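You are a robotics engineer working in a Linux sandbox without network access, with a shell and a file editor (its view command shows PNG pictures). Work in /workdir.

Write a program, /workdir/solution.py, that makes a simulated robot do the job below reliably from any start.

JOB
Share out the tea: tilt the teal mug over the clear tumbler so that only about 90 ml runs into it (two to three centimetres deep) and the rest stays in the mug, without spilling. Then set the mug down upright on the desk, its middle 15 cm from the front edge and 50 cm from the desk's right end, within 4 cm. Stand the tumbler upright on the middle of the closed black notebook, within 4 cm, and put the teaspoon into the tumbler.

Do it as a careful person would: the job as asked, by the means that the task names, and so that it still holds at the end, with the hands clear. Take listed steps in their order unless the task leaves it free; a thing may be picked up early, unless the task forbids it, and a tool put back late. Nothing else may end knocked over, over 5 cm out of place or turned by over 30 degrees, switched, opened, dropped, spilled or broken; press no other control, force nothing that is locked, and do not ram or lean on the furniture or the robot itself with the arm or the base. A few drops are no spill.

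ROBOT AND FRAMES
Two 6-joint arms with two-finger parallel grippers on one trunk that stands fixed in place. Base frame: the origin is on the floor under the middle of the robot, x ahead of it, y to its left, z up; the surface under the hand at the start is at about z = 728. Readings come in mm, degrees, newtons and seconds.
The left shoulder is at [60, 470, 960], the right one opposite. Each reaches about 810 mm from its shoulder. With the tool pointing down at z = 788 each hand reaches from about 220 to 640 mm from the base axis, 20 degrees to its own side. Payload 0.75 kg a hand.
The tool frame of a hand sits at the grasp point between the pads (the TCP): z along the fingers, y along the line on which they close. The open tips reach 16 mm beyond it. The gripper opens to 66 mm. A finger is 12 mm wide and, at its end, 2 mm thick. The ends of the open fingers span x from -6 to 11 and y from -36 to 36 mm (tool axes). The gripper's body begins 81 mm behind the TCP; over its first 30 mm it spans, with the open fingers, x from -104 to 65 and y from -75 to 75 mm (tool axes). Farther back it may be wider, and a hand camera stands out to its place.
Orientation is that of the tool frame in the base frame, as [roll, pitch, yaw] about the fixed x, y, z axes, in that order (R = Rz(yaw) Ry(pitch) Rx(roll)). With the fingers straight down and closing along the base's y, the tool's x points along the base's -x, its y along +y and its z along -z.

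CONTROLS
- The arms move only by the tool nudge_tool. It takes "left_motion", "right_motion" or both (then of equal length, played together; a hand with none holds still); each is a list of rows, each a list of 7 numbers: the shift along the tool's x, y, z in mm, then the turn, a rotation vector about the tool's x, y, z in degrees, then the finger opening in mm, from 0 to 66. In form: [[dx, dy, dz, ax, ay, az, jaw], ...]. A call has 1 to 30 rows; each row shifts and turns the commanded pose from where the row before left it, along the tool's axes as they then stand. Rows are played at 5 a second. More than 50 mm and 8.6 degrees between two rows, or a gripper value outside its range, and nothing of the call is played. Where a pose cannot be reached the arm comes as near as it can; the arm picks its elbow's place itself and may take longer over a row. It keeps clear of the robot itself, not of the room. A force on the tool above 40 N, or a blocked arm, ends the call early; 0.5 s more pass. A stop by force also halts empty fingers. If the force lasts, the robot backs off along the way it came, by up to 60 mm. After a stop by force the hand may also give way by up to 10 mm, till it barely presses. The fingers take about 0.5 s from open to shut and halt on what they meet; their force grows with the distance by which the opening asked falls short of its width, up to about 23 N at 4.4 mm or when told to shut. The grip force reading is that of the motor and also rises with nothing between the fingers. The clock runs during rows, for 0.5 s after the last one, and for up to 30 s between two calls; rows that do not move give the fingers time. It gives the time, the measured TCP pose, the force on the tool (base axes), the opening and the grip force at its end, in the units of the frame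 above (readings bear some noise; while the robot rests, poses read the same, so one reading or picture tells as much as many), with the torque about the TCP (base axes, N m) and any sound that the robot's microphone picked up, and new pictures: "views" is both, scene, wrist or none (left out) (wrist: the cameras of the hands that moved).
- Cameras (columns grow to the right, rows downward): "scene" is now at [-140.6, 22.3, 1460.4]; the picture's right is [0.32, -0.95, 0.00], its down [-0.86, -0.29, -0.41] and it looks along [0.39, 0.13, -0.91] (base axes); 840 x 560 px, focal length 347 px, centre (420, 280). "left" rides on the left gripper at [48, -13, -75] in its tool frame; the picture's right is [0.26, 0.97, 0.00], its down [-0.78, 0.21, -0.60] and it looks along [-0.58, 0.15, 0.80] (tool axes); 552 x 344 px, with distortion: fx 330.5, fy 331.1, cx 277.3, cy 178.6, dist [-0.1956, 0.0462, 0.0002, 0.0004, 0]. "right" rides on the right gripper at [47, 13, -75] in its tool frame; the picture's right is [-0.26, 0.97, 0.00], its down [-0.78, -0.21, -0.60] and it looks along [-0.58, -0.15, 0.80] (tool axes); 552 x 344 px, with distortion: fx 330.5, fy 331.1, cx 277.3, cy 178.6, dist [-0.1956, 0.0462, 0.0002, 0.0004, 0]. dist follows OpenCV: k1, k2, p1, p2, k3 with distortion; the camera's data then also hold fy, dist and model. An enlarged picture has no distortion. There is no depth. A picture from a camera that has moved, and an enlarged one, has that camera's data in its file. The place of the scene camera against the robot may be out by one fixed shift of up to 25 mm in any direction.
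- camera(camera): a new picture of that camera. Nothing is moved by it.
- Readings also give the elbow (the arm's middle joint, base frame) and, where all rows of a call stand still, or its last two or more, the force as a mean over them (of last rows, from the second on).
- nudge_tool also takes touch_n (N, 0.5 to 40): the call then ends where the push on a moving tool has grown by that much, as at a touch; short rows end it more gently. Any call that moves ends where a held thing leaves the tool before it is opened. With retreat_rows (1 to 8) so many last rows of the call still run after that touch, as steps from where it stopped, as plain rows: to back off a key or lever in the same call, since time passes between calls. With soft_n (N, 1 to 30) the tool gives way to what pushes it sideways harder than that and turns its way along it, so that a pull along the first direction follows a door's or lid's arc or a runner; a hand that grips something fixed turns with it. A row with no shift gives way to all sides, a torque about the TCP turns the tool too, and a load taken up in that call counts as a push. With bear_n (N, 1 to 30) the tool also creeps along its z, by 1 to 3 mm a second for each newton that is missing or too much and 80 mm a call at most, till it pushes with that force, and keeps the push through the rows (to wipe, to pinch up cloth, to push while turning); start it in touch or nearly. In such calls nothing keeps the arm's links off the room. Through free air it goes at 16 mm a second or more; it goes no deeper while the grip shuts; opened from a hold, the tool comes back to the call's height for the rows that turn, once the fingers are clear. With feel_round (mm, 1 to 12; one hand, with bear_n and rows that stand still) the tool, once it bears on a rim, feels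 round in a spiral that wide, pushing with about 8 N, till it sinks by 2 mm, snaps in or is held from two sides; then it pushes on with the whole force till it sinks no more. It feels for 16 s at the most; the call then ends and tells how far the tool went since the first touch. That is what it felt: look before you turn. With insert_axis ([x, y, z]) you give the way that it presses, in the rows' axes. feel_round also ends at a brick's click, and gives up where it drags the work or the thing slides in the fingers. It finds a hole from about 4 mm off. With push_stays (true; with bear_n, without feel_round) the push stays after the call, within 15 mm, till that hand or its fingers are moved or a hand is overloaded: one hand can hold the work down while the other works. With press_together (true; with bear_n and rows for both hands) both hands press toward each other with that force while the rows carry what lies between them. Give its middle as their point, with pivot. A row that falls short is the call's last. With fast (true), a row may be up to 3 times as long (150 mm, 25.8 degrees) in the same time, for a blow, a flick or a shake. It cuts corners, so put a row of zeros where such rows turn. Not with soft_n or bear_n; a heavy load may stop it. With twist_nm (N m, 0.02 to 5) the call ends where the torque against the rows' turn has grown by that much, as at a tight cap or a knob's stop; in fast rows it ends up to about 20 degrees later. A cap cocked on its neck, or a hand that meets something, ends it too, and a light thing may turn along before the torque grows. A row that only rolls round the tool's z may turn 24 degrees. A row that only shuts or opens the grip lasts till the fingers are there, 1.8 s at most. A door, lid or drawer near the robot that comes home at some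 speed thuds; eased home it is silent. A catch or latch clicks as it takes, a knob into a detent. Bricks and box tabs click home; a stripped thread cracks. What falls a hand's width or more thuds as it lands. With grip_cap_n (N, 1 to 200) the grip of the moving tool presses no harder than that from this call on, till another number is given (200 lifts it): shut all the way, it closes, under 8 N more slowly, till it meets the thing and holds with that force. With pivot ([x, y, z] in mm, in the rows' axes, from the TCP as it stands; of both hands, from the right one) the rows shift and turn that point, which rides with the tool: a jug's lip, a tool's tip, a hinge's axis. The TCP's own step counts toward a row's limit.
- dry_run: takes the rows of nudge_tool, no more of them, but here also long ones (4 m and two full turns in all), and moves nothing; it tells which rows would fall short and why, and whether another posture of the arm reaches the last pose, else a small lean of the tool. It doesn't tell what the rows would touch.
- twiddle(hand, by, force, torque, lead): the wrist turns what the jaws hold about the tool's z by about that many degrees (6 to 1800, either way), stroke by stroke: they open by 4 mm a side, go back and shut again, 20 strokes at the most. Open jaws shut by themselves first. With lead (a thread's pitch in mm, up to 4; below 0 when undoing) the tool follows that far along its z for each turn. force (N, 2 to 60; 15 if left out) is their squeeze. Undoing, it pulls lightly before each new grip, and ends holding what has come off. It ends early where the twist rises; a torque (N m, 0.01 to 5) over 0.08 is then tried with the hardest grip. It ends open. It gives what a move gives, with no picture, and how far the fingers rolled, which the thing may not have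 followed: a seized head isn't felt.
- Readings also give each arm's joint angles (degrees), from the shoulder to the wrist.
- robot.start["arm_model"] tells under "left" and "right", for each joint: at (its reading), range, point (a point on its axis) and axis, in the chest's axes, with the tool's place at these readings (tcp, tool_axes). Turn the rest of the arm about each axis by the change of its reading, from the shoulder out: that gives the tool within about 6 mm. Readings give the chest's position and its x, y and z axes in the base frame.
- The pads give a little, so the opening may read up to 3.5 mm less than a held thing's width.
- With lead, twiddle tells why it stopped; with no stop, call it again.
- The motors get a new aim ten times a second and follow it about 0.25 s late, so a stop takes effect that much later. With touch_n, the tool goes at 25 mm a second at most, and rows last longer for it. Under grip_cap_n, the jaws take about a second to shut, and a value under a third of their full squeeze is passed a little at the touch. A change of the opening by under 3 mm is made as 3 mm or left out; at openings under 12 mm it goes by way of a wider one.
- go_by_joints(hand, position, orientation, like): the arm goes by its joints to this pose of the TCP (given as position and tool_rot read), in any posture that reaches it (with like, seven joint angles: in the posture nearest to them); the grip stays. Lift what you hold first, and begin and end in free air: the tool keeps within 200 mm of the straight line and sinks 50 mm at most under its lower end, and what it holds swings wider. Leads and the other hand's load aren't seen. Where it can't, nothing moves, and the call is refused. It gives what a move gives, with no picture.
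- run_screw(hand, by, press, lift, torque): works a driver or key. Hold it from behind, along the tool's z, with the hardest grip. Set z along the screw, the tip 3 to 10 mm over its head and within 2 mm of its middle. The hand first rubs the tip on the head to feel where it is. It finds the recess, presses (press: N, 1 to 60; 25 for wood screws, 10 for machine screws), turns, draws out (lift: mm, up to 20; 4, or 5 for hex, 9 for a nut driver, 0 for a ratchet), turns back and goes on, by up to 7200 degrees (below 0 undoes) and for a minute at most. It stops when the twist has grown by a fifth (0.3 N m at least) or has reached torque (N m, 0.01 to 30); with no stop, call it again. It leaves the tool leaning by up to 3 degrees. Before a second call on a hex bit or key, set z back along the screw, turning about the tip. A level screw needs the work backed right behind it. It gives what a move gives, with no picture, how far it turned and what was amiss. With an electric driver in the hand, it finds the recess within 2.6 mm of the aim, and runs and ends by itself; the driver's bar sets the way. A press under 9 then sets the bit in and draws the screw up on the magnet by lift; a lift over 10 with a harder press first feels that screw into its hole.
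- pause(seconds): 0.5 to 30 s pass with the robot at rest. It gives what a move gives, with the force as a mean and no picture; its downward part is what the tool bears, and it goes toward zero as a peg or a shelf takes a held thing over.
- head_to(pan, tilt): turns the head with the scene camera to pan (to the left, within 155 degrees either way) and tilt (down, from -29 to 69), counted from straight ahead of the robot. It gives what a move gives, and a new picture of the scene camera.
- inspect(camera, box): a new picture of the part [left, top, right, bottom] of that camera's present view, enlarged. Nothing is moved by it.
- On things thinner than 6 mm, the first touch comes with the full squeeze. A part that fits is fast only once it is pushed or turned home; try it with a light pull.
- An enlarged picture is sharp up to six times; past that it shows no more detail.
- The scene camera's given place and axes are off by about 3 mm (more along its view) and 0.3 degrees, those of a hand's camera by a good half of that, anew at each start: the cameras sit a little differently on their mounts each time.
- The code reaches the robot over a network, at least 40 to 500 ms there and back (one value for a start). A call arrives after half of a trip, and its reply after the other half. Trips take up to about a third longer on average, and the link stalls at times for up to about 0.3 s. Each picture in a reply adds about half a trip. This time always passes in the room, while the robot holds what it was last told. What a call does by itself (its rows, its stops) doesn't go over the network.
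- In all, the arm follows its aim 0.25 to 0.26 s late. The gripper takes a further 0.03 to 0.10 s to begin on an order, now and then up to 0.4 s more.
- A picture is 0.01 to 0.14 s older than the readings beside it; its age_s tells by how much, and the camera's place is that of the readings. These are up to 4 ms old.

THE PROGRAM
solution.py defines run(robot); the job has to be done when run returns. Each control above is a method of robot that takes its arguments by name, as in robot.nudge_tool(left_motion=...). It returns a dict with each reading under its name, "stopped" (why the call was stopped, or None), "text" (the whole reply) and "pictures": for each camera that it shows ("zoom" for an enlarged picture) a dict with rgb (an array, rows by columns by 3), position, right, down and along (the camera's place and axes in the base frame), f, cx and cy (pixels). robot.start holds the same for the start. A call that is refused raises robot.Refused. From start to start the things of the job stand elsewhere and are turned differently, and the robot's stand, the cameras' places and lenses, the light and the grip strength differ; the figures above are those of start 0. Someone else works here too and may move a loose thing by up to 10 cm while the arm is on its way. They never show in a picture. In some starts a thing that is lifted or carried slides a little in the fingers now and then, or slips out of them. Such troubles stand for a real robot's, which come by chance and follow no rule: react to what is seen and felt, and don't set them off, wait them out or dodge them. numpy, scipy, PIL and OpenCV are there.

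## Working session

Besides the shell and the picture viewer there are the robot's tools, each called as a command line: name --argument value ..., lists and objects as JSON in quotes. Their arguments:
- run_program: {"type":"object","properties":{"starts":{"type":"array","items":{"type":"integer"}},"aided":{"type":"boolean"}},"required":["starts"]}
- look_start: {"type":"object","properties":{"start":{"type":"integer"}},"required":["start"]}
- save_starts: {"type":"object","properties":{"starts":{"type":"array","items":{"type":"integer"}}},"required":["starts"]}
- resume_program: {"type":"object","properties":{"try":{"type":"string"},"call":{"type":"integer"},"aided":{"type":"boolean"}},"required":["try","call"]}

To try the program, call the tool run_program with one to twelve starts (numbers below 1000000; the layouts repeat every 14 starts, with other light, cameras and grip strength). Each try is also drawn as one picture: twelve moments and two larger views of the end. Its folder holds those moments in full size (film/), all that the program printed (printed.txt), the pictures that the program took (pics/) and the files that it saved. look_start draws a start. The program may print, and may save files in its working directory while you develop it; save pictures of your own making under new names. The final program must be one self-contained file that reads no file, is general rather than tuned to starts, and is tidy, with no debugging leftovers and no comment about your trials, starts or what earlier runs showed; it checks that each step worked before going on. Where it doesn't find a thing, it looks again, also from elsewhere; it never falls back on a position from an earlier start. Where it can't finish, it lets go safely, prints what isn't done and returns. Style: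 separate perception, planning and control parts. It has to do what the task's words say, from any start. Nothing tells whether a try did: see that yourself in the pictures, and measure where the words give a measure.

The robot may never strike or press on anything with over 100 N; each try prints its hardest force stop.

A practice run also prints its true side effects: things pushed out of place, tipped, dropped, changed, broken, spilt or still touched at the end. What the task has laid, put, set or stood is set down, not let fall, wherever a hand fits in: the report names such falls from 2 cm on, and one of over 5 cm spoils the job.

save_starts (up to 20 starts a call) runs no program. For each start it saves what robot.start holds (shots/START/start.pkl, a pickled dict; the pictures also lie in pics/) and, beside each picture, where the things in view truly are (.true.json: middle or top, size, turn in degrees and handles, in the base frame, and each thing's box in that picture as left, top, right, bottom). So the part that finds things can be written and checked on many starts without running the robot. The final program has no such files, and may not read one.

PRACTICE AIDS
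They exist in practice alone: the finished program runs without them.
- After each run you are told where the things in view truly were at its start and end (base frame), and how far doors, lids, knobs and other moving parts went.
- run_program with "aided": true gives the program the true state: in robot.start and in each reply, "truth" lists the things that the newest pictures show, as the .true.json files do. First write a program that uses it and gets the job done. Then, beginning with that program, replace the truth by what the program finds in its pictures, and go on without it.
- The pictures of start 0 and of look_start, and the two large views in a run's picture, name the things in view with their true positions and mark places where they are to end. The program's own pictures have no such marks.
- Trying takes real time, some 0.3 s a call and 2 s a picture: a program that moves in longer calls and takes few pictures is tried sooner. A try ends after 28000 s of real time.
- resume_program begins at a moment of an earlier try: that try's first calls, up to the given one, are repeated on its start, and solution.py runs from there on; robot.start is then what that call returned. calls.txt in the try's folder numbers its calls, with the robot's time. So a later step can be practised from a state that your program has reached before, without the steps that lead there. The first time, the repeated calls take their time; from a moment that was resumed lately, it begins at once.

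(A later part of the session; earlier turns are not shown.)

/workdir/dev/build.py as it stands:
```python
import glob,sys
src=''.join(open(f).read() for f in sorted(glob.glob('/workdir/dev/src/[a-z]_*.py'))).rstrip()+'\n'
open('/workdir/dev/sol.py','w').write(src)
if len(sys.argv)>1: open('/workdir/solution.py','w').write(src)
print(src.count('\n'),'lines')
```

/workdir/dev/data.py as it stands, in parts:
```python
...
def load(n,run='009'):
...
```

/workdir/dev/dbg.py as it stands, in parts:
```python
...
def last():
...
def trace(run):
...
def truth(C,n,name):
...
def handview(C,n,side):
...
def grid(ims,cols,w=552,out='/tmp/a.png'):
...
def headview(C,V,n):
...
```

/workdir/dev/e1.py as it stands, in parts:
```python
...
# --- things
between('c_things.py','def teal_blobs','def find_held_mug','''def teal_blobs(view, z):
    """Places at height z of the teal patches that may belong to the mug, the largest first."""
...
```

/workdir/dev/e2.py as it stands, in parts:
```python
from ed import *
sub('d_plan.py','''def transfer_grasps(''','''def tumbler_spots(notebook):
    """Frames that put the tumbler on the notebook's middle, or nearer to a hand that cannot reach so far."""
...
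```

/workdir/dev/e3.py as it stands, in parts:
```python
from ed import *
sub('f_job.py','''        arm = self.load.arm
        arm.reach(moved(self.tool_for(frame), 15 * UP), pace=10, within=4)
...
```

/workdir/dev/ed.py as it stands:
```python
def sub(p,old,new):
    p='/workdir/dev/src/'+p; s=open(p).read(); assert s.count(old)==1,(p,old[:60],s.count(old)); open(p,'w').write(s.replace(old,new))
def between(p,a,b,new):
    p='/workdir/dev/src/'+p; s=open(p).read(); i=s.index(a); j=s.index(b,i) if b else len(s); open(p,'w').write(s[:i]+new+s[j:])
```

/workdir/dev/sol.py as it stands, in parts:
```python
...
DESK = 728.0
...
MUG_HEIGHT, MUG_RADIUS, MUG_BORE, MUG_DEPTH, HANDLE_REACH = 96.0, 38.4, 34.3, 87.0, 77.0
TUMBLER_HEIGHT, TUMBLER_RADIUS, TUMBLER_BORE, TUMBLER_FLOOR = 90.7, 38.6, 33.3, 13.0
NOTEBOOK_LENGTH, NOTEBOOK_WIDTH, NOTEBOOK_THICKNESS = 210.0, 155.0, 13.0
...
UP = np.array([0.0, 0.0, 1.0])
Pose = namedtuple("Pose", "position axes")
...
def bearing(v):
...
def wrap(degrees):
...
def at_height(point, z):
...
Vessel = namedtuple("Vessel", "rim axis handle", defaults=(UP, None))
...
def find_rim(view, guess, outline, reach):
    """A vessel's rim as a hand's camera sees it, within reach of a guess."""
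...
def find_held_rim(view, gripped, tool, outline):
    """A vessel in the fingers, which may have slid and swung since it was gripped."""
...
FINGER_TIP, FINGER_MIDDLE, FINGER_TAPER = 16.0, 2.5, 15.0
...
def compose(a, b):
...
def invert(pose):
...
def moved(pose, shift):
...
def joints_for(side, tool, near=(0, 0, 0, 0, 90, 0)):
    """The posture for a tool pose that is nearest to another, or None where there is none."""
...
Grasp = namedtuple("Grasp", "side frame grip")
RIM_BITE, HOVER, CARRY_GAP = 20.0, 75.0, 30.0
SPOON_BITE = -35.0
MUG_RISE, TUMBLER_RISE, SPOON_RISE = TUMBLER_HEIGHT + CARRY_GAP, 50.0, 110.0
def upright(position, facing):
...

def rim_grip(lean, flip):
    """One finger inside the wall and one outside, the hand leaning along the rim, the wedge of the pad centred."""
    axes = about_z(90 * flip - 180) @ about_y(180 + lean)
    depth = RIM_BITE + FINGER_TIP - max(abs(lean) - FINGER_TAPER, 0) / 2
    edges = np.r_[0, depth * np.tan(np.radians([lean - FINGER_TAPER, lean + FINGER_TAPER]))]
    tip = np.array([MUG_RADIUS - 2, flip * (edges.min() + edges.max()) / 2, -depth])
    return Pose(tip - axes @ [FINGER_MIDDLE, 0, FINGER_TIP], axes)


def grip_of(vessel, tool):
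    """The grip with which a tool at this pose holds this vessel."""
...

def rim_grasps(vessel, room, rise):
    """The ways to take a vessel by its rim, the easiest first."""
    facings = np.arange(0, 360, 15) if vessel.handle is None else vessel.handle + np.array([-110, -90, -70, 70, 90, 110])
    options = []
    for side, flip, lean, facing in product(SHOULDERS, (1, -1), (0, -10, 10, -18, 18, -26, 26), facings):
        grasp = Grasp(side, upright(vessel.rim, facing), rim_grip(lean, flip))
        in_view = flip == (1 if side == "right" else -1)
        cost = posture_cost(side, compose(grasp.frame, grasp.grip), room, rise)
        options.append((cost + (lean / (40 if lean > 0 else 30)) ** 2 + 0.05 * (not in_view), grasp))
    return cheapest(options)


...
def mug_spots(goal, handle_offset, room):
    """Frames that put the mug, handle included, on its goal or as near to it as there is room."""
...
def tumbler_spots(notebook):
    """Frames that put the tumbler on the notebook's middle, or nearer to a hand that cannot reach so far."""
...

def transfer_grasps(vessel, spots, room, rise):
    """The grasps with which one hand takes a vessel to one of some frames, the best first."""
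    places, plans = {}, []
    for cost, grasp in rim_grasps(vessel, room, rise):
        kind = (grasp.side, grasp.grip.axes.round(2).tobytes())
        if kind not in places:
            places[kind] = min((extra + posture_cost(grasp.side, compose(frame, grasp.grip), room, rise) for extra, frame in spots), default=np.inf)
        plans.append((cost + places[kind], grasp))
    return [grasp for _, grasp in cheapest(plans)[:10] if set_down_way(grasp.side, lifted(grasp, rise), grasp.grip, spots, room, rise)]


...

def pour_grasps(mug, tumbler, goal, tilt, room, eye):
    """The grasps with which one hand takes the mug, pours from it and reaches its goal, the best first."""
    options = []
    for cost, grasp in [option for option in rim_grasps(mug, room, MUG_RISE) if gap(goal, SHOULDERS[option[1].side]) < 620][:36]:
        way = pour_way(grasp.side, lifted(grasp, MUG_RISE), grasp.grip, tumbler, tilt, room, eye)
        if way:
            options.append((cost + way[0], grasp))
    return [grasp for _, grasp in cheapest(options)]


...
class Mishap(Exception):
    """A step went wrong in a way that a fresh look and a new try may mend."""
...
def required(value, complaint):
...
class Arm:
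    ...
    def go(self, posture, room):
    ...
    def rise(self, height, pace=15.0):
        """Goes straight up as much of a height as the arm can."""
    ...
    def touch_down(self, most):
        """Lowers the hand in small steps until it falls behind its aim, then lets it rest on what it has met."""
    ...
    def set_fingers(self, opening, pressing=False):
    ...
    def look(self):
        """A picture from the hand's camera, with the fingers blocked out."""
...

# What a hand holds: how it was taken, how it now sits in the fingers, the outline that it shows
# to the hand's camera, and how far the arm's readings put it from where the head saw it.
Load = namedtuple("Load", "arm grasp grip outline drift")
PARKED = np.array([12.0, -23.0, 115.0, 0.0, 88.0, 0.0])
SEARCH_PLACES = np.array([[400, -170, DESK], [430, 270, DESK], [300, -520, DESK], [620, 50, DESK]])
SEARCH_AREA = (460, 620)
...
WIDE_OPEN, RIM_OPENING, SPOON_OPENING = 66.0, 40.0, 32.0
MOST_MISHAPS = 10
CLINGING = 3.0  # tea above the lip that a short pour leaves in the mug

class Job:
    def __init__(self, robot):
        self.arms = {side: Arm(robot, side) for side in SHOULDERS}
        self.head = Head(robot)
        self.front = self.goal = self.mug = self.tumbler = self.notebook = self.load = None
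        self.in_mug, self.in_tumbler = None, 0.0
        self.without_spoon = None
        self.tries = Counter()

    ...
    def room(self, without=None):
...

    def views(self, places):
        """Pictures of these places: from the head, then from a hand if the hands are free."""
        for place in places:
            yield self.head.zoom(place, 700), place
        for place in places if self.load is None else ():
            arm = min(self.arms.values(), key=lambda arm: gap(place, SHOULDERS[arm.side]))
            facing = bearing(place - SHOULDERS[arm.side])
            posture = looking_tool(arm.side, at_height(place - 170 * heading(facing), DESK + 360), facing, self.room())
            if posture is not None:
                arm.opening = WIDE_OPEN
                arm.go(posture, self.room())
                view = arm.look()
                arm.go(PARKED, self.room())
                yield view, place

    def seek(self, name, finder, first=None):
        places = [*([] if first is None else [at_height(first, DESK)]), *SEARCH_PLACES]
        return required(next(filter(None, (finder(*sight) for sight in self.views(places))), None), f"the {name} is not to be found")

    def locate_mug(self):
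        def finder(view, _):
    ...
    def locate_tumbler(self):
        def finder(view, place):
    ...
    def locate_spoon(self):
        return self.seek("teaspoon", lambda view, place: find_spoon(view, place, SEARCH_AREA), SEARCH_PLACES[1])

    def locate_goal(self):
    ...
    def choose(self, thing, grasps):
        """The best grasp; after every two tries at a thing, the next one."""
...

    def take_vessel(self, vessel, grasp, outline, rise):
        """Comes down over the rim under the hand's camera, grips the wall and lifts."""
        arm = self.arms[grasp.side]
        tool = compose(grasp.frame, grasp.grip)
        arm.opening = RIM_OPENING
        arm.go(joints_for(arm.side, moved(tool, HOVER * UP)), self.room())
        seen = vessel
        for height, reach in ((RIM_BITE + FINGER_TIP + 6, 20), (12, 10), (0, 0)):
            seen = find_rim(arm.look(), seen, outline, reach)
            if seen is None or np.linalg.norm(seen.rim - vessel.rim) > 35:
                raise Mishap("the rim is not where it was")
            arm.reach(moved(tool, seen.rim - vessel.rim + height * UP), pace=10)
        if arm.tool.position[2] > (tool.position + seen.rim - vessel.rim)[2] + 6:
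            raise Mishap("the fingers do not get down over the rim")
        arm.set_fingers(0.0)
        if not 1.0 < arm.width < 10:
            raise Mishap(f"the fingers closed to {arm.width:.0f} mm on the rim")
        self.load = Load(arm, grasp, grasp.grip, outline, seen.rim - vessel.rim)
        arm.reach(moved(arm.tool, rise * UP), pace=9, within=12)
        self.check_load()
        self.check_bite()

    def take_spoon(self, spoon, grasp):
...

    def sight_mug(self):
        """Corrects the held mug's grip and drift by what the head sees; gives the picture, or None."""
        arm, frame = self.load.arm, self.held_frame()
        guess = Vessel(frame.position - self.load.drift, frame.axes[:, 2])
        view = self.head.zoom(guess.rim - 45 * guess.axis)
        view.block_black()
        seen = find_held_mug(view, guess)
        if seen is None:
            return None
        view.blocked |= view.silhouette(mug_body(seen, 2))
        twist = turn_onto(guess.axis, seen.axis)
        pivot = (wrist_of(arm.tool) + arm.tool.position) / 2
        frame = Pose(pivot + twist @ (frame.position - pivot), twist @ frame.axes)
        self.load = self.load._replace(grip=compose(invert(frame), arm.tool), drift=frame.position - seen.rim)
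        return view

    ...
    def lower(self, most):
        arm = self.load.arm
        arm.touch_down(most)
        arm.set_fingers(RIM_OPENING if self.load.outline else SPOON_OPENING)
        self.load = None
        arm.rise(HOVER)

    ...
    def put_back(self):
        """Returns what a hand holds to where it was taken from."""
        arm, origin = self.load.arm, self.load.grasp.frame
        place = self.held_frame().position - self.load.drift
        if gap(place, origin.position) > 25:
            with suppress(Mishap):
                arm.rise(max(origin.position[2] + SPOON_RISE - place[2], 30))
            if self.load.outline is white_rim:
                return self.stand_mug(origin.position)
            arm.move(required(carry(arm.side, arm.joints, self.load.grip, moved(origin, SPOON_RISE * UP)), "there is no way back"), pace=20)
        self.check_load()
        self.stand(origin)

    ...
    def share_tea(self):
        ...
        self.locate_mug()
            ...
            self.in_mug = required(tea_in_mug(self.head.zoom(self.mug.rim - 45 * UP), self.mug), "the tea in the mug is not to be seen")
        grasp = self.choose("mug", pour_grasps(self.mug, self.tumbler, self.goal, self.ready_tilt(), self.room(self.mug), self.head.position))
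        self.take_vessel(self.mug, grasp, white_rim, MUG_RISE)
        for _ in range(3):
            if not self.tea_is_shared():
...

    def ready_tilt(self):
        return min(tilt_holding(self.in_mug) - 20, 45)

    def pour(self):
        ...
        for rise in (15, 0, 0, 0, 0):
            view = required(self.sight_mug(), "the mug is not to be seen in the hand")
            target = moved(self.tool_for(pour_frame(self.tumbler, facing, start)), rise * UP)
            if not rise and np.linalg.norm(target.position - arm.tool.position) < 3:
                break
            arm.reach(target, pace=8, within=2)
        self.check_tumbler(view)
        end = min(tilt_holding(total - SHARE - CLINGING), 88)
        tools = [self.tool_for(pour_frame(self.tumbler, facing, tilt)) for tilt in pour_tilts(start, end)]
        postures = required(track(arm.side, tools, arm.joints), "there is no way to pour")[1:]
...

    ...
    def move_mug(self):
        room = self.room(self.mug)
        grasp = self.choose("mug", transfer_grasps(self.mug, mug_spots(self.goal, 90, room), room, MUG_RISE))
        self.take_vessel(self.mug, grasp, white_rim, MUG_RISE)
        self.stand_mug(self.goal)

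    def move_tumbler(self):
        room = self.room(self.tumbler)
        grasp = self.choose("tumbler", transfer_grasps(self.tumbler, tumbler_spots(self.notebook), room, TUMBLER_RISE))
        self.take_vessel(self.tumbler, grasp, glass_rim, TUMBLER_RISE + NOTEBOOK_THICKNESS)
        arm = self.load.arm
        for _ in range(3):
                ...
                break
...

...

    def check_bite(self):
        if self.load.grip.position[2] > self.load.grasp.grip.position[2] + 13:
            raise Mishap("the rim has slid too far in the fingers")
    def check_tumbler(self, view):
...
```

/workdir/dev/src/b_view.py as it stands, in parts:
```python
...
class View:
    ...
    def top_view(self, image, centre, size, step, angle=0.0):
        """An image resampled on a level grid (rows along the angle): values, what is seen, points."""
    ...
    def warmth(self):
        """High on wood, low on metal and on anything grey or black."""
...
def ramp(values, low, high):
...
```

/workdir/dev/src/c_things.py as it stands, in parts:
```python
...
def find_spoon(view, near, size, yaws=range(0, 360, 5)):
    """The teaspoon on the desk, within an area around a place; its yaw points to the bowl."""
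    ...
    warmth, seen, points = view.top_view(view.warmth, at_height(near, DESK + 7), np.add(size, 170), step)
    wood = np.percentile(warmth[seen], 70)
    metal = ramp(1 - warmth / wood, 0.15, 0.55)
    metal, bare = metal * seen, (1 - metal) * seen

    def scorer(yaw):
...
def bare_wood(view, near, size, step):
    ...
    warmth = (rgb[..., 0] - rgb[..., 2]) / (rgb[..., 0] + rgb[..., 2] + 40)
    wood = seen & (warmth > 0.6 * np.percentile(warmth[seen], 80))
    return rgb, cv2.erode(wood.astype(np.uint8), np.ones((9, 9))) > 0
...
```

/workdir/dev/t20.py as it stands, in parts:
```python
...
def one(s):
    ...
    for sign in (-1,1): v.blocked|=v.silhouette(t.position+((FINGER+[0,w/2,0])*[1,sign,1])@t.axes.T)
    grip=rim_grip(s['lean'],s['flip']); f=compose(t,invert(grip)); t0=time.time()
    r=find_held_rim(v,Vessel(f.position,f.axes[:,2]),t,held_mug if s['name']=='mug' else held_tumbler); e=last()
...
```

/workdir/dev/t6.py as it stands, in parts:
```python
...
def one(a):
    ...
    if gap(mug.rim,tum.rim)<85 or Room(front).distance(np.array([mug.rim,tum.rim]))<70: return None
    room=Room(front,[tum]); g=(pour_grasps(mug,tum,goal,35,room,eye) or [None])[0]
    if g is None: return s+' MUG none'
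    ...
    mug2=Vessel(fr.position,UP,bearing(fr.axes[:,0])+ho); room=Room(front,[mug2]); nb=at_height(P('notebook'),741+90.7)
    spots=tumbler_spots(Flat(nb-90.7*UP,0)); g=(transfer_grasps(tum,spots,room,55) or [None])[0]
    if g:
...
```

View /tmp/a.png

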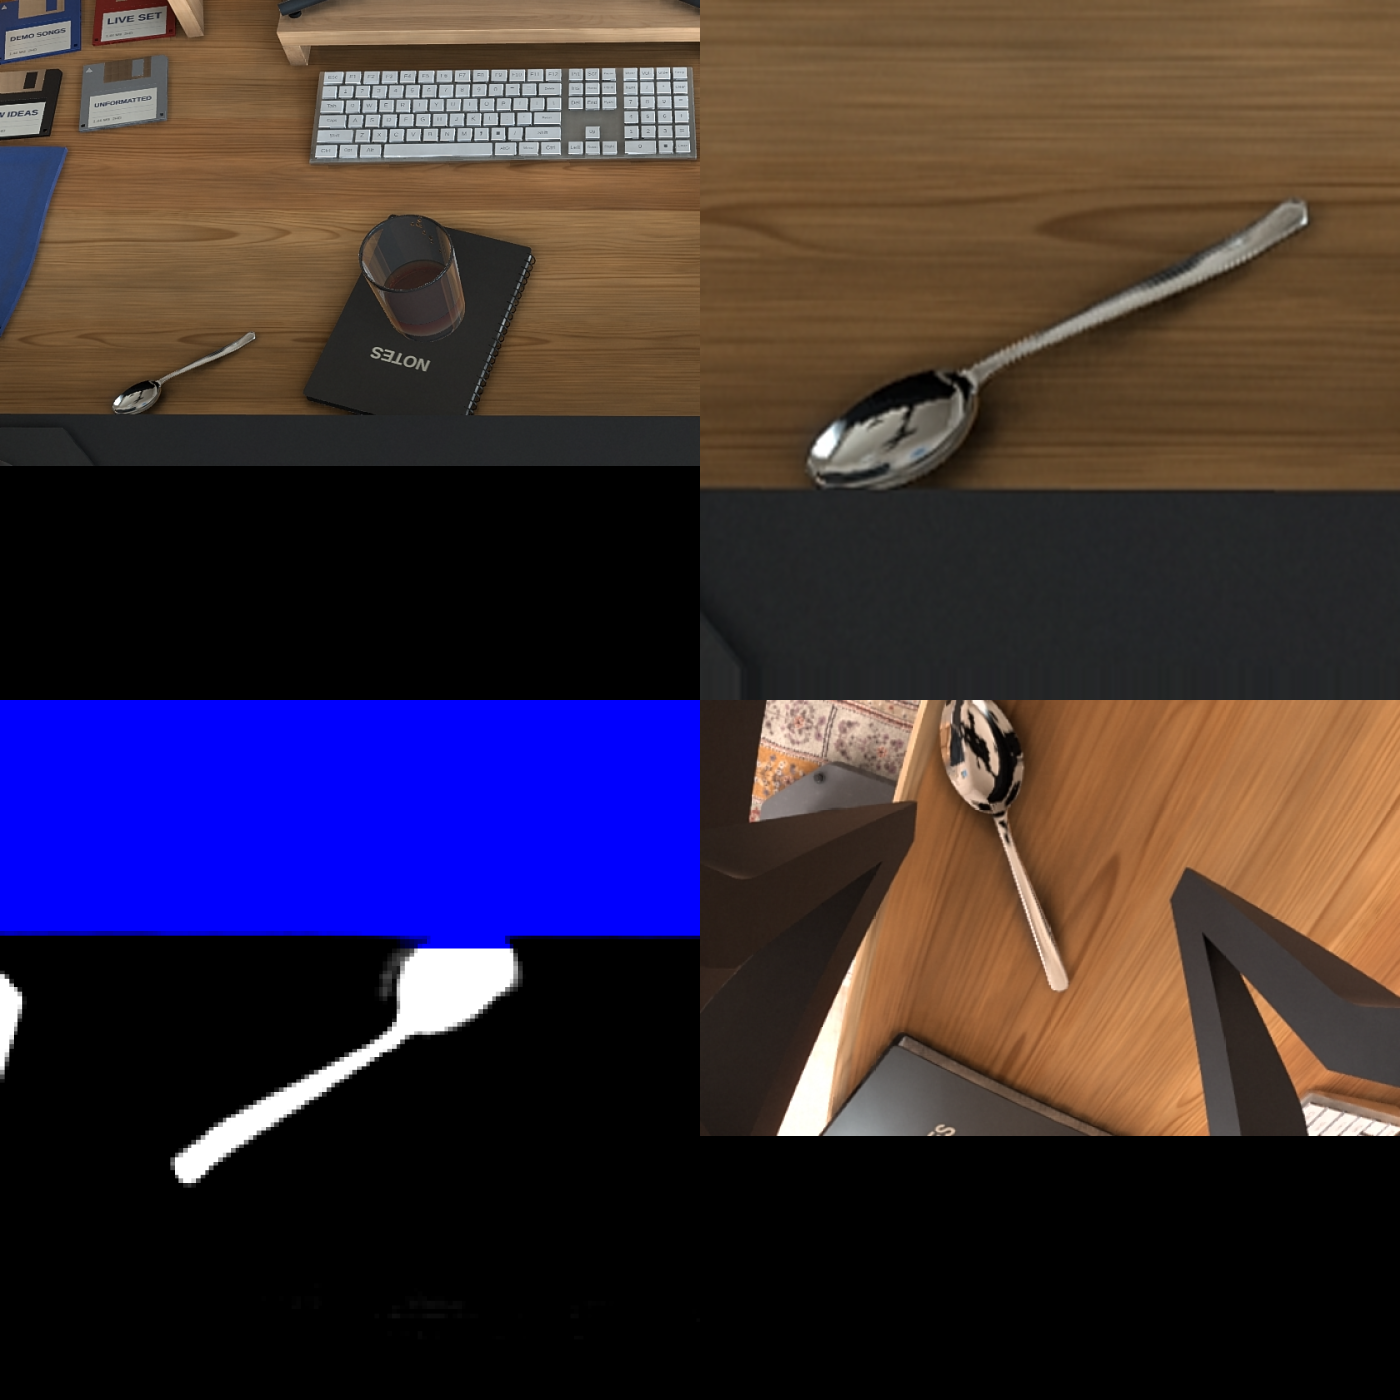

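```bash
cd /workdir/dev; python - <<'E'
from ed import *
sub('c_things.py','''    wood = np.percentile(warmth[seen], 70)
    metal = ramp(1 - warmth / wood, 0.15, 0.55)
    metal, bare = metal * seen, (1 - metal) * seen
''','''    wood = np.percentile(warmth[seen], 70) if seen.any() else 0
    if wood < 0.05:
        return None
    metal = ramp(1 - warmth / wood, 0.15, 0.55)
    metal, bare = np.where(seen, metal, 0.45), np.where(seen, 1 - metal, 0.65)
''')
sub('c_things.py','''    wood = seen & (warmth > 0.6 * np.percentile(warmth[seen], 80))''','''    wood = seen & (warmth > 0.6 * np.percentile(np.r_[0, warmth[seen]], 80))''')
E
python build.py; cat > t22.py <<'E'
"spoon detector on all traced pictures"
from dbg import *
import re,os
from multiprocessing import Pool
def one(run):
    out=[]
    try: C,V=trace(run)
    except Exception: return out
    seen=set()
    for l in open(f'../runs/{run}/log.txt'):
        m=re.search(r'find_spoon.*pic=(\d+)',l)
        if not m: continue
        n=int(m[1]); k,r=C[n]; t=truth(C,n,'teaspoon'); c=np.array(t['centre'],float)
        key=(k,tuple(c),len([o for o in out if o[2]==k])>5)
        if key[2]: continue
        if k=='inspect': v=headview(C,V,n); a=(np.array([430,270,DESK]),(460,620))
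        else:
            side=list(r['pictures'])[0]; v,_,_=handview(C,n,side); a=(c+[20,-20,0],(200,200))
        t0=time.time(); s=find_spoon(v,*a); q=last()[2].quality
        out.append((run,n,k,s and (s.centre-c)[:2],s and round(wrap(s.yaw-t['yaw'])),round(MATCH[-1][0],2),round(q,2),round(time.time()-t0,1)))
    return out
if __name__=='__main__':
    runs=[r for r in sorted(os.listdir('../runs')) if r[:3]>='014' and os.path.exists(f'../runs/{r}/trace.pkl')]
    for o in Pool(2).imap(one,runs):
        for x in o: print(*x)
E
python t22.py
```

```text
1588 lines
014_start1 87 inspect [3.6 1.9] 1 0.8 0.99 6.3
014_start1 90 camera [-6.5  7.2] -1 0.55 0.81 1.5
014_start1 93 camera None None 0.21 0.55 1.7
014_start2 96 inspect [ 1.2 -1.9] -1 0.88 0.9 6.8
014_start2 98 camera [ -3.7 -16.1] 2 0.85 0.81 1.7
014_start2 100 camera [-3.2 -8.9] 3 0.79 0.79 1.4
015_start0 99 inspect [ 2.4 -2. ] 0 0.83 0.95 5.5
015_start0 102 camera [7.4 5. ] -3 0.82 0.81 2.4
015_start0 104 camera [4.5 2.3] -3 0.77 0.85 1.6
015_start1 98 inspect [4.  2.1] 1 0.8 1.0 5.5
015_start1 101 camera [-4.4 11.4] -1 0.56 0.74 1.4
015_start1 104 camera [-6.6  2.3] -2 0.62 0.85 1.4
015_start2 99 inspect [ 1.4 -2. ] -1 0.88 0.91 5.3
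015_start2 101 camera [ -3.8 -16.2] 2 0.84 0.79 1.4
015_start2 103 camera [ -2.8 -10.6] 3 0.81 0.79 1.4
015_start2 110 inspect [ 1.3 -2. ] -1 0.88 0.92 5.3
015_start2 112 camera [ -3.7 -16.1] 2 0.84 0.8 1.5
015_start2 114 camera [-2.9 -9.9] 3 0.81 0.76 1.4
015_start2 121 inspect [ 1.3 -2. ] -1 0.88 0.94 5.5
015_start2 123 camera [ -3.9 -15.9] 2 0.85 0.81 1.4
015_start2 125 camera [ -3.2 -10.3] 3 0.81 0.76 1.4
015_start2 132 inspect [ 1.7 -1.9] -1 0.88 0.91 5.3
015_start2 144 inspect [ 1.5 -2. ] -1 0.88 0.91 5.5
015_start2 155 inspect [ 1.4 -2.1] -1 0.88 0.92 5.3
016_start2 100 inspect [ 1.3 -1.8] -1 0.88 0.91 5.3
016_start2 103 camera [ -3.7 -15.7] 2 0.84 0.8 1.4
016_start2 105 camera None None 0.29 0.34 1.4
016_start2 112 inspect [4.2 0.2] -3 0.69 0.83 5.5
016_start2 115 camera [ -3.8 -11.7] 0 0.78 0.76 1.5
016_start2 119 camera [-1.6 -9.8] 1 0.76 0.69 1.4
016_start3 210 inspect [ 3.8 -3.5] 2 0.8 1.0 5.4
016_start3 213 camera [-4.8 -0. ] -1 0.93 0.95 1.4
016_start3 215 camera [-4.6  0.1] -1 0.91 0.93 1.4
016_start3 234 inspect [-0.1 -4.6] 0 0.81 0.9 5.3
016_start3 237 camera [-5.6 -0.3] -4 0.89 0.68 1.5
016_start3 239 camera [-5.1 -0.1] -4 0.85 0.71 1.7
016_start4 129 inspect [ 2.4 -1.2] 1 0.83 0.74 5.4
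016_start4 132 camera [1.1 1.3] -1 0.89 0.88 1.4
016_start4 134 camera [0.6 1.1] -2 0.84 0.94 1.4
018_start12 132 inspect [ 1.4 -3.9] -1 0.71 0.88 5.4
018_start12 135 camera [1.9 6.3] 5 0.77 0.98 1.4
018_start12 142 inspect [ 1.3 -3.9] -1 0.71 0.89 5.9
018_start12 145 camera [1.8 6.4] 5 0.78 0.98 1.4
018_start12 152 inspect [ 1.3 -3.9] -1 0.71 0.9 6.2
018_start12 155 camera [3.1 8.1] 5 0.76 0.96 2.1
018_start12 162 inspect [ 1.4 -3.9] -1 0.71 0.9 7.0
018_start12 165 camera [3.2 8.1] 5 0.76 0.96 1.5
018_start12 172 inspect [ 1.4 -3.9] -1 0.71 0.9 5.8
018_start12 175 camera [3.5 7.8] 5 0.77 0.91 1.7
018_start12 182 inspect [ 1.3 -3.9] -1 0.71 0.89 5.8
018_start12 185 camera [3.5 7.9] 5 0.77 0.91 1.4
018_start8 131 inspect [-0.1 -4.6] 0 0.86 1.0 5.4
018_start8 134 camera [-6.6  6.7] 3 0.81 0.93 1.4
018_start8 136 camera [-2.7  8.1] 3 0.8 0.88 1.4
018_start9 93 inspect [ 2.1 -1. ] -1 0.6 0.92 5.4
018_start9 97 camera [2.2 3.2] -3 0.46 0.75 1.4
018_start9 100 camera [-0.  1.] -3 0.52 0.82 1.4
```

```bash
cd /workdir/dev; python - <<'E'
from dbg import *
ims=[]
for run,n in (('018_start9',97),('018_start9',93),('015_start1',101),('014_start1',93)):
    C,V=trace(run); k,r=C[n]; c=np.array(truth(C,n,'teaspoon')['centre'],float)
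    v=headview(C,V,n) if k=='inspect' else handview(C,n,list(r['pictures'])[0])[0]
    w,seen,pts=v.top_view(v.warmth,at_height(c,735),(220,220),1.5); rgb,_,_=v.top_view(v.rgb,at_height(c,735),(220,220),0.5)
    wood=np.percentile(w[seen],70); metal=ramp(1-w/wood,0.15,0.55)
    ims+=[rgb[:,:,::-1].astype(np.uint8),cv2.resize((np.dstack([metal,metal*seen,metal*seen])*255).astype(np.uint8),(440,440),interpolation=cv2.INTER_NEAREST)]
grid(ims,4,400)
E
```

```text
(no output)
```

View /tmp/a.png

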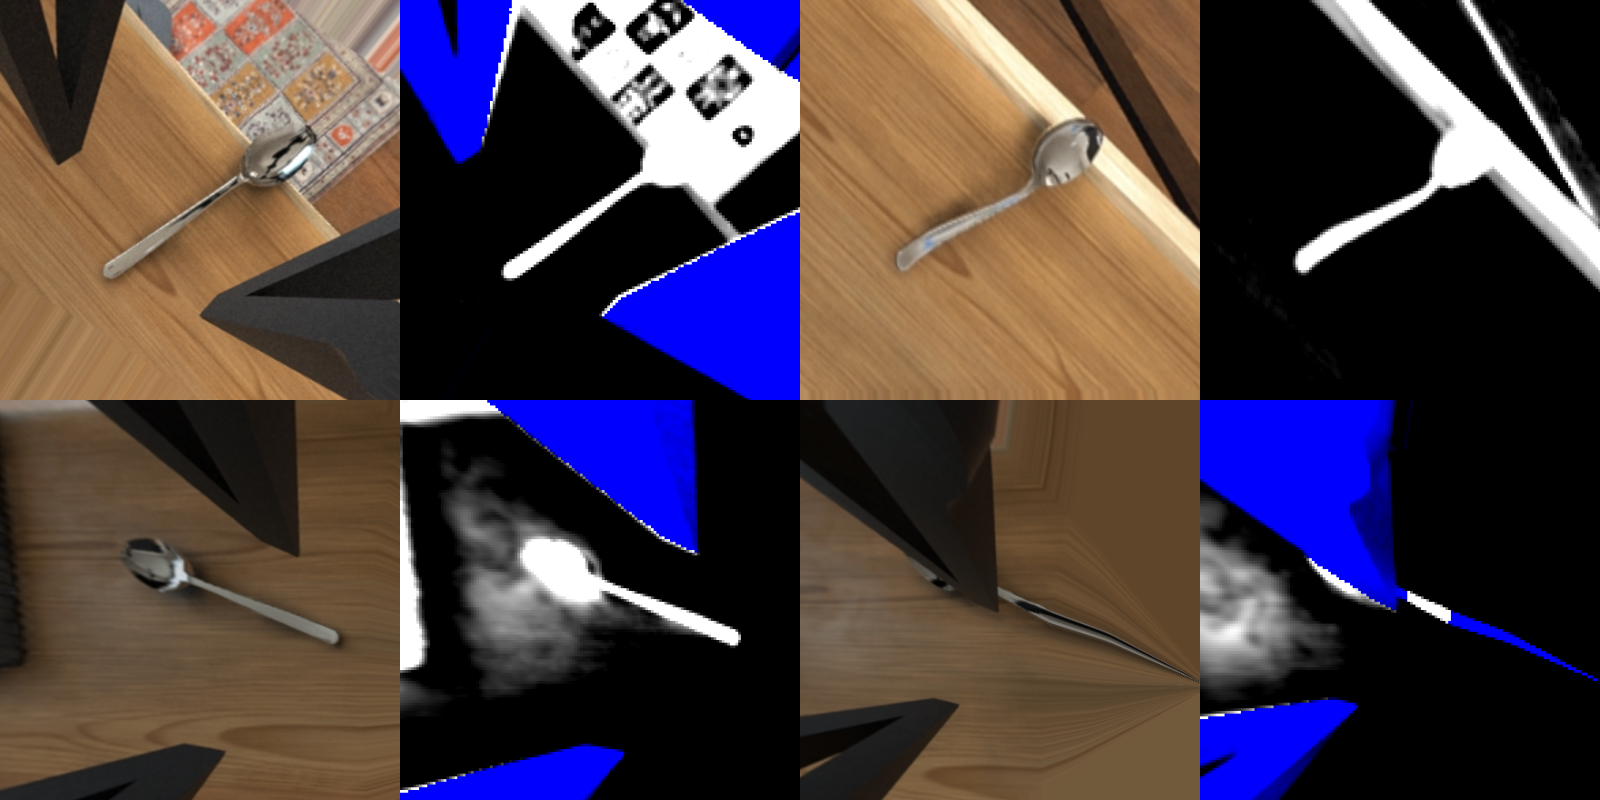

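```bash
cd /workdir/dev; grep -h "sighted" ../runs/01[5-8]*/log.txt | sed 's/.*drift//' | tr -d '[]' | python -c "
import sys,numpy as np
a=np.array([list(map(float,l.split())) for l in sys.stdin]); print(len(a)); print(np.percentile(a,[0,2,10,50,90,98,100],axis=0).round(1)); print(np.sort(np.linalg.norm(a,axis=1))[-8:])"; cat vol.py
```

```text
44
[[-23.6 -30.1  -6. ]
 [-12.2 -17.3  -6. ]
 [ -7.  -12.7  -4.2]
 [ -0.4  -3.3   4. ]
 [  4.5   0.8   8.4]
 [  7.6   5.8  25.2]
 [ 16.    5.8  39.6]]
[13.24726387 13.56834551 13.57239846 13.65100729 14.49862062 26.06626172
 41.01036454 42.68770315]
"cross-check of poured volume: mug before/after and tumbler"
from dbg import *
import sys,re
for d in sorted(glob.glob('/workdir/runs/*/trace.pkl')):
    run=d.split('/')[-2]
    if not any(run.startswith(a) for a in sys.argv[1:]): continue
    C,V=trace(run); L=open(d.replace('trace.pkl','log.txt')).read()
    tt=re.findall(r'\[(\d+)\] tea_in_tumbler: (\S+)',L)
    if not tt: continue
    before=re.findall(r'tea_in_mug: (\S+)',L); after=[]; tum=[]
    for n,x,y in re.findall(r'\[(\d+)\] find_mug: rim\[ *(\S+) +(\S+)',L):
        if int(n)>int(tt[-1][0]):
            r=tea_in_mug(headview(C,V,int(n)),Vessel(np.array([float(x),float(y),824])))
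            if r: after.append(r)
    for n,x,y,z in re.findall(r'\[(\d+)\] find_tumbler: rim\[ *(\S+) +(\S+) +([\d.]+)',L):
        if int(n)>int(tt[-1][0]) and C[int(n)][0]=='inspect':
            r=tea_in_tumbler(headview(C,V,int(n)),Vessel(np.array([float(x),float(y),float(z)]))); tum.append(r and round(r))
    print(run,'mug',before[-1],'->',round(np.median(after),1) if after else None,'diff',round(float(before[-1])-np.median(after)) if after else None,'tumbler',[t[1] for t in tt],tum[:4])
```

```bash
cd /workdir/dev; python - <<'E'
from ed import *
# --- planning: bite as a parameter
sub('d_plan.py','''RIM_BITE, HOVER, CARRY_GAP = 20.0, 75.0, 30.0
''','''DEEPEST_BITE, HOVER, CARRY_GAP = 46.0, 85.0, 30.0
''')
sub('d_plan.py','''def rim_grip(lean, flip):
''','''def dry_bite(depth, bore, volume):
    """How deep the finger tips go into a vessel and stay out of its tea."""
    return min(depth - 1000 * volume / (np.pi * bore ** 2) - 7, DEEPEST_BITE)


def rim_grip(bite, lean, flip):
''')
sub('d_plan.py','depth = RIM_BITE + FINGER_TIP - max(abs(lean) - FINGER_TAPER, 0) / 2','depth = bite - max(abs(lean) - FINGER_TAPER, 0) / 2')
sub('d_plan.py','def rim_grasps(vessel, room, rise):','def rim_grasps(vessel, bite, room, rise):')
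sub('d_plan.py','rim_grip(lean, flip))','rim_grip(bite, lean, flip))')
sub('d_plan.py','def transfer_grasps(vessel, spots, room, rise):','def transfer_grasps(vessel, bite, spots, room, rise):')
sub('d_plan.py','for cost, grasp in rim_grasps(vessel, room, rise):','for cost, grasp in rim_grasps(vessel, bite, room, rise):')
sub('d_plan.py','def pour_grasps(mug, tumbler,','def pour_grasps(mug, bite, tumbler,')
sub('d_plan.py','rim_grasps(mug, room, MUG_RISE)','rim_grasps(mug, bite, room, MUG_RISE)')
# --- job
sub('f_job.py','''        self.without_spoon = None
''','''        self.spoon = self.without_spoon = None
''')
sub('f_job.py','''    def views(self, places):
        """Pictures of these places: from the head, then from a hand if the hands are free."""
        for place in places:
''','''    def views(self, places, by_head):
        """Pictures of these places: from the head, then from a hand if the hands are free."""
        for place in places if by_head else ():
''')
sub('f_job.py','''    def seek(self, name, finder, first=None):
        places = [*([] if first is None else [at_height(first, DESK)]), *SEARCH_PLACES]
        return required(next(filter(None, (finder(*sight) for sight in self.views(places))), None), f"the {name} is not to be found")
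''','''    def seek(self, name, finder, first=None, by_head=True):
        places = [*([] if first is None else [at_height(first, DESK)]), *SEARCH_PLACES]
        finds = (finder(*sight) for sight in self.views(places, by_head))
        return required(next(filter(None, finds), None), f"the {name} is not to be found")
''')
sub('f_job.py','''        return self.seek("teaspoon", lambda view, place: find_spoon(view, place, SEARCH_AREA), SEARCH_PLACES[1])
''','''        """Where a hand has just seen the teaspoon, or else a fresh search; every third one leaves the head out."""
        seen, self.spoon = self.spoon, None
        self.tries["search"] += seen is None
        return seen or self.seek("teaspoon", lambda view, place: find_spoon(view, place, SEARCH_AREA), SEARCH_PLACES[1],
                                 by_head=self.tries["search"] % 3 > 0)
''')
between('f_job.py','    def take_vessel(','    def sight_mug(','''    def take_vessel(self, vessel, grasp, looks, rise):
        """Comes down over the rim under the hand's camera, grips the wall and lifts."""
        arm = self.arms[grasp.side]
        tool = compose(grasp.frame, grasp.grip)
        bite = FINGER_TIP - grasp.grip.position[2]
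        arm.opening = RIM_OPENING
        arm.go(joints_for(arm.side, moved(tool, HOVER * UP)), self.room())
        seen = vessel
        for height, reach in ((bite + 8, 20), (bite - 24, 10), (0, 0)):
            seen = find_rim(arm.look(), seen, looks.standing, reach)
            if seen is None or np.linalg.norm(seen.rim - vessel.rim) > 35:
                raise Mishap("the rim is not where it was")
            arm.reach(moved(tool, seen.rim - vessel.rim + height * UP), pace=10)
        if arm.tool.position[2] > (tool.position + seen.rim - vessel.rim)[2] + 6:
            raise Mishap("the fingers do not get down over the rim")
        arm.set_fingers(0.0)
        if not 1.0 < arm.width < 12:
            raise Mishap(f"the fingers closed to {arm.width:.0f} mm on the rim")
        self.load = Load(arm, grasp, grasp.grip, looks, seen.rim - vessel.rim)
        arm.reach(moved(arm.tool, rise * UP), pace=9, within=12)
        self.check_load()
        self.check_bite(self.load.grip)

    def take_spoon(self, spoon, grasp):
        """Comes down over the handle under the hand's camera, feels for the desk, grips and lifts."""
        arm = self.arms[grasp.side]
        askew = bearing(grasp.frame.axes[:, 0]) - spoon.yaw
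        arm.opening = WIDE_OPEN
        arm.go(joints_for(arm.side, compose(compose(grasp.frame, grasp.grip), Pose(np.array([25.0, 0, -70]), np.eye(3)))), self.room())
        seen = spoon
        for height, opening in ((30, 50.0), (11, SPOON_OPENING)):
            view, last = arm.look(), seen
            seen = find_spoon(view, last.centre, (60, 60), last.yaw + np.arange(-12, 13, 3))
            if seen is None:
                self.spoon = find_spoon(view, last.centre, (240, 240))
                raise Mishap("the teaspoon is not where it was")
            arm.opening = opening
            arm.reach(moved(compose(upright(seen.centre, seen.yaw + askew), grasp.grip), height * UP), pace=10)
        arm.touch_down(25)
        arm.set_fingers(0.0, pressing=True)
        if not 2.0 < arm.width < 14:
            raise Mishap(f"the fingers closed to {arm.width:.0f} mm on the teaspoon")
        self.load = Load(arm, grasp, grasp.grip, None, seen.centre - spoon.centre)
        arm.rise(SPOON_RISE)
        self.check_load()

    def see_grip(self):
        """How the held vessel sits in the fingers now."""
        arm = self.load.arm
        frame = compose(arm.tool, invert(self.load.grasp.grip))
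        seen = find_held_rim(arm.look(), Vessel(frame.position, frame.axes[:, 2]), arm.tool, self.load.looks.held)
        return grip_of(seen, arm.tool) if seen else self.load.grip

    def check_load(self):
        """Makes sure that the thing is still held, and notes how a vessel sits in the fingers."""
        if self.load.arm.width < 1.0:
            raise Mishap("what the hand held has slipped out")
        if self.load.looks:
            self.load = self.load._replace(grip=self.see_grip())

''')
sub('f_job.py','''# What a hand holds: how it was taken, how it now sits in the fingers, the outline that it shows
# to the hand's camera, and how far the arm's readings put it from where the head saw it.
Load = namedtuple("Load", "arm grasp grip outline drift")
''','''# What a hand holds: how it was taken, how it now sits in the fingers, how it looks to the
# hand's camera if it is a vessel, and how far the arm's readings put it from where the head saw it.
Load = namedtuple("Load", "arm grasp grip looks drift")
Looks = namedtuple("Looks", "standing held")
MUG, TUMBLER = Looks(white_rim, held_mug), Looks(glass_rim, held_tumbler)
''')
sub('f_job.py','RIM_OPENING if self.load.outline else','RIM_OPENING if self.load.looks else')
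sub('f_job.py','''        arm, origin = self.load.arm, self.load.grasp.frame
        place''','''        self.check_load()
        arm, origin = self.load.arm, self.load.grasp.frame
        place''')
sub('f_job.py','if self.load.outline is white_rim:','if self.load.looks is MUG:')
sub('f_job.py','''"there is no way back"), pace=20)
        self.check_load()
''','''"there is no way back"), pace=20)
            self.check_load()
''')
sub('f_job.py','''        grasp = self.choose("mug", pour_grasps(self.mug, self.tumbler, self.goal, self.ready_tilt(), self.room(self.mug), self.head.position))
        self.take_vessel(self.mug, grasp, white_rim, MUG_RISE)
''','''        grasps = pour_grasps(self.mug, self.mug_bite(), self.tumbler, self.goal, self.ready_tilt(), self.room(self.mug), self.head.position)
        self.take_vessel(self.mug, self.choose("mug", grasps), MUG, MUG_RISE)
''')
sub('f_job.py','''    def ready_tilt(self):
''','''    def mug_bite(self):
        return dry_bite(MUG_DEPTH, MUG_BORE, self.in_mug)

    def ready_tilt(self):
''')
sub('f_job.py','''        self.check_tumbler(view)
        end =''','''        self.check_tumbler(view)
        self.check_bite(self.see_grip())
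        end =''')
sub('f_job.py','''"the mug is not to be seen in the hand")
''','''"the mug is not to be seen in the hand")
            if np.linalg.norm(self.load.drift) > 32:
                raise Mishap("the mug does not sit in the fingers as it should")
''')
sub('f_job.py','''            self.check_bite()
            self.locate_tumbler()''','''            self.check_bite(self.load.grip)
            self.locate_tumbler()''')
sub('f_job.py','''        grasp = self.choose("mug", transfer_grasps(self.mug, mug_spots(self.goal, 90, room), room, MUG_RISE))
        self.take_vessel(self.mug, grasp, white_rim, MUG_RISE)
''','''        grasps = transfer_grasps(self.mug, self.mug_bite(), mug_spots(self.goal, 90, room), room, MUG_RISE)
        self.take_vessel(self.mug, self.choose("mug", grasps), MUG, MUG_RISE)
''')
sub('f_job.py','''        grasp = self.choose("tumbler", transfer_grasps(self.tumbler, tumbler_spots(self.notebook), room, TUMBLER_RISE))
        self.take_vessel(self.tumbler, grasp, glass_rim, TUMBLER_RISE + NOTEBOOK_THICKNESS)
''','''        bite = dry_bite(TUMBLER_HEIGHT - TUMBLER_FLOOR, TUMBLER_BORE, self.in_tumbler)
        grasps = transfer_grasps(self.tumbler, bite, tumbler_spots(self.notebook), room, TUMBLER_RISE)
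        self.take_vessel(self.tumbler, self.choose("tumbler", grasps), TUMBLER, TUMBLER_RISE + NOTEBOOK_THICKNESS)
''')
sub('f_job.py','''    def check_bite(self):
        if self.load.grip.position[2] > self.load.grasp.grip.position[2] + 13:''','''    def check_bite(self, grip):
        if grip.position[2] > self.load.grasp.grip.position[2] + MOST_SLIDE:''')
sub('f_job.py','''MOST_MISHAPS = 10
CLINGING = 3.0''','''MOST_MISHAPS, MOST_SLIDE = 14, 14.0
CLINGING = 4.5''')
E
python build.py; sed -i 's/pour_grasps(mug,tum/pour_grasps(mug,42,tum/; s/transfer_grasps(tum,spots/transfer_grasps(tum,45,spots/' t6.py; sed -i 's/rim_grip(s/rim_grip(36,s/' t20.py; sed -i 's/rim_grip(\*a)/rim_grip(36,*a)/' mkheld.py; python t6.py; python -m pyflakes sol.py 2>&1 | head
```

```text
1616 lines
 0  d155 MUG r f 157 l-10 e111 pour 0.7 f90 e93/103 set 0.0 10 | TUM r f  90 l-26 e 87 0.3 e58 off0 | SP l f-180 l 10 e117 in 0.0 f45 s76 e57 clr47 3s
 1  d184 MUG r f -30 l-10 e109 pour 0.6 f90 e81/81 set 0.0 10 | TUM r f 150 l-18 e 73 0.2 e64 off0 | SP l f-111 l 10 e115 in 0.0 f45 s76 e64 clr47 3s
 2  d192 MUG r f   2 l-10 e119 pour 0.6 f100 e75/75 set 0.0 10 | TUM l f 105 l  0 e 69 0.0 e66 off0 | SP l f 103 l  0 e117 in 0.0 f45 s76 e81 clr39 3s
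 3  d142 MUG r f 106 l 10 e 92 pour 1.0 f100 e57/57 set 0.0 10 | TUM l f  60 l-26 e 61 0.0 e60 off0 | SP l f -56 l 10 e116 in 0.0 f45 s76 e73 clr47 3s
 4  d136 MUG r f 175 l-10 e113 pour 0.7 f90 e91/102 set 0.0 10 | TUM l f 165 l-26 e 57 0.0 e55 off0 | SP l f -27 l-10 e137 in 0.1 f45 s68 e77 clr29 3s
 5  d174 MUG r f -24 l-10 e 95 pour 0.6 f90 e81/84 set 0.0 10 | TUM l f  45 l-26 e 65 0.0 e63 off0 | SP l f -66 l-10 e138 in 0.1 f45 s68 e78 clr29 3s
 6  d152 MUG r f  93 l-10 e 99 pour 0.6 f100 e69/69 set 0.0 10 | TUM l f  90 l-10 e 69 0.0 e67 off0 | SP l f-107 l 10 e137 in 0.0 f45 s76 e69 clr47 3s
 7  d228 MUG r f  53 l-10 e115 pour 0.6 f100 e65/65 set 0.0 10 | TUM l f  75 l-10 e 65 0.0 e62 off0 | SP l f  -7 l  0 e127 in 0.0 f30 s76 e95 clr39 3s
 8  d124 MUG r f-118 l-10 e 98 pour 0.7 f90 e76/100 set 0.0 10 | TUM r f  75 l-26 e 87 0.6 e49 off0 | SP l f  68 l 10 e111 in 0.0 f60 s76 e71 clr47 3s
 9  d164 MUG r f 111 l-10 e114 pour 0.6 f90 e75/75 set 0.1 10 | TUM r f 180 l-26 e 74 0.9 e55 off15 | SP l f 135 l-20 e 46 in 0.5 f90 s60 e43 clr17 2s
10  d191 MUG r f  29 l-10 e105 pour 0.6 f100 e80/80 set 0.0 10 | TUM l f 165 l-18 e 66 0.0 e64 off0 | SP l f -72 l 10 e122 in 0.0 f45 s76 e72 clr47 3s
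11  d175 MUG r f  -8 l-10 e122 pour 0.6 f100 e73/73 set 0.0 10 | TUM l f  90 l  0 e 71 0.0 e68 off0 | SP l f  77 l 10 e127 in 0.0 f45 s76 e76 clr47 3s
12  d199 MUG r f  -9 l 10 e102 pour 1.0 f110 e57/57 set 0.0 10 | TUM l f  90 l  0 e 71 0.0 e68 off0 | SP l f 129 l 20 e128 in 0.0 f30 s76 e92 clr57 3s
13  d133 MUG r f -29 l-10 e109 pour 0.6 f100 e78/78 set 0.0 10 | TUM l f 150 l-10 e 65 0.0 e63 off0 | SP l f-136 l 10 e120 in 0.0 f45 s76 e64 clr47 3s
python3.13: No module named pyflakes
```

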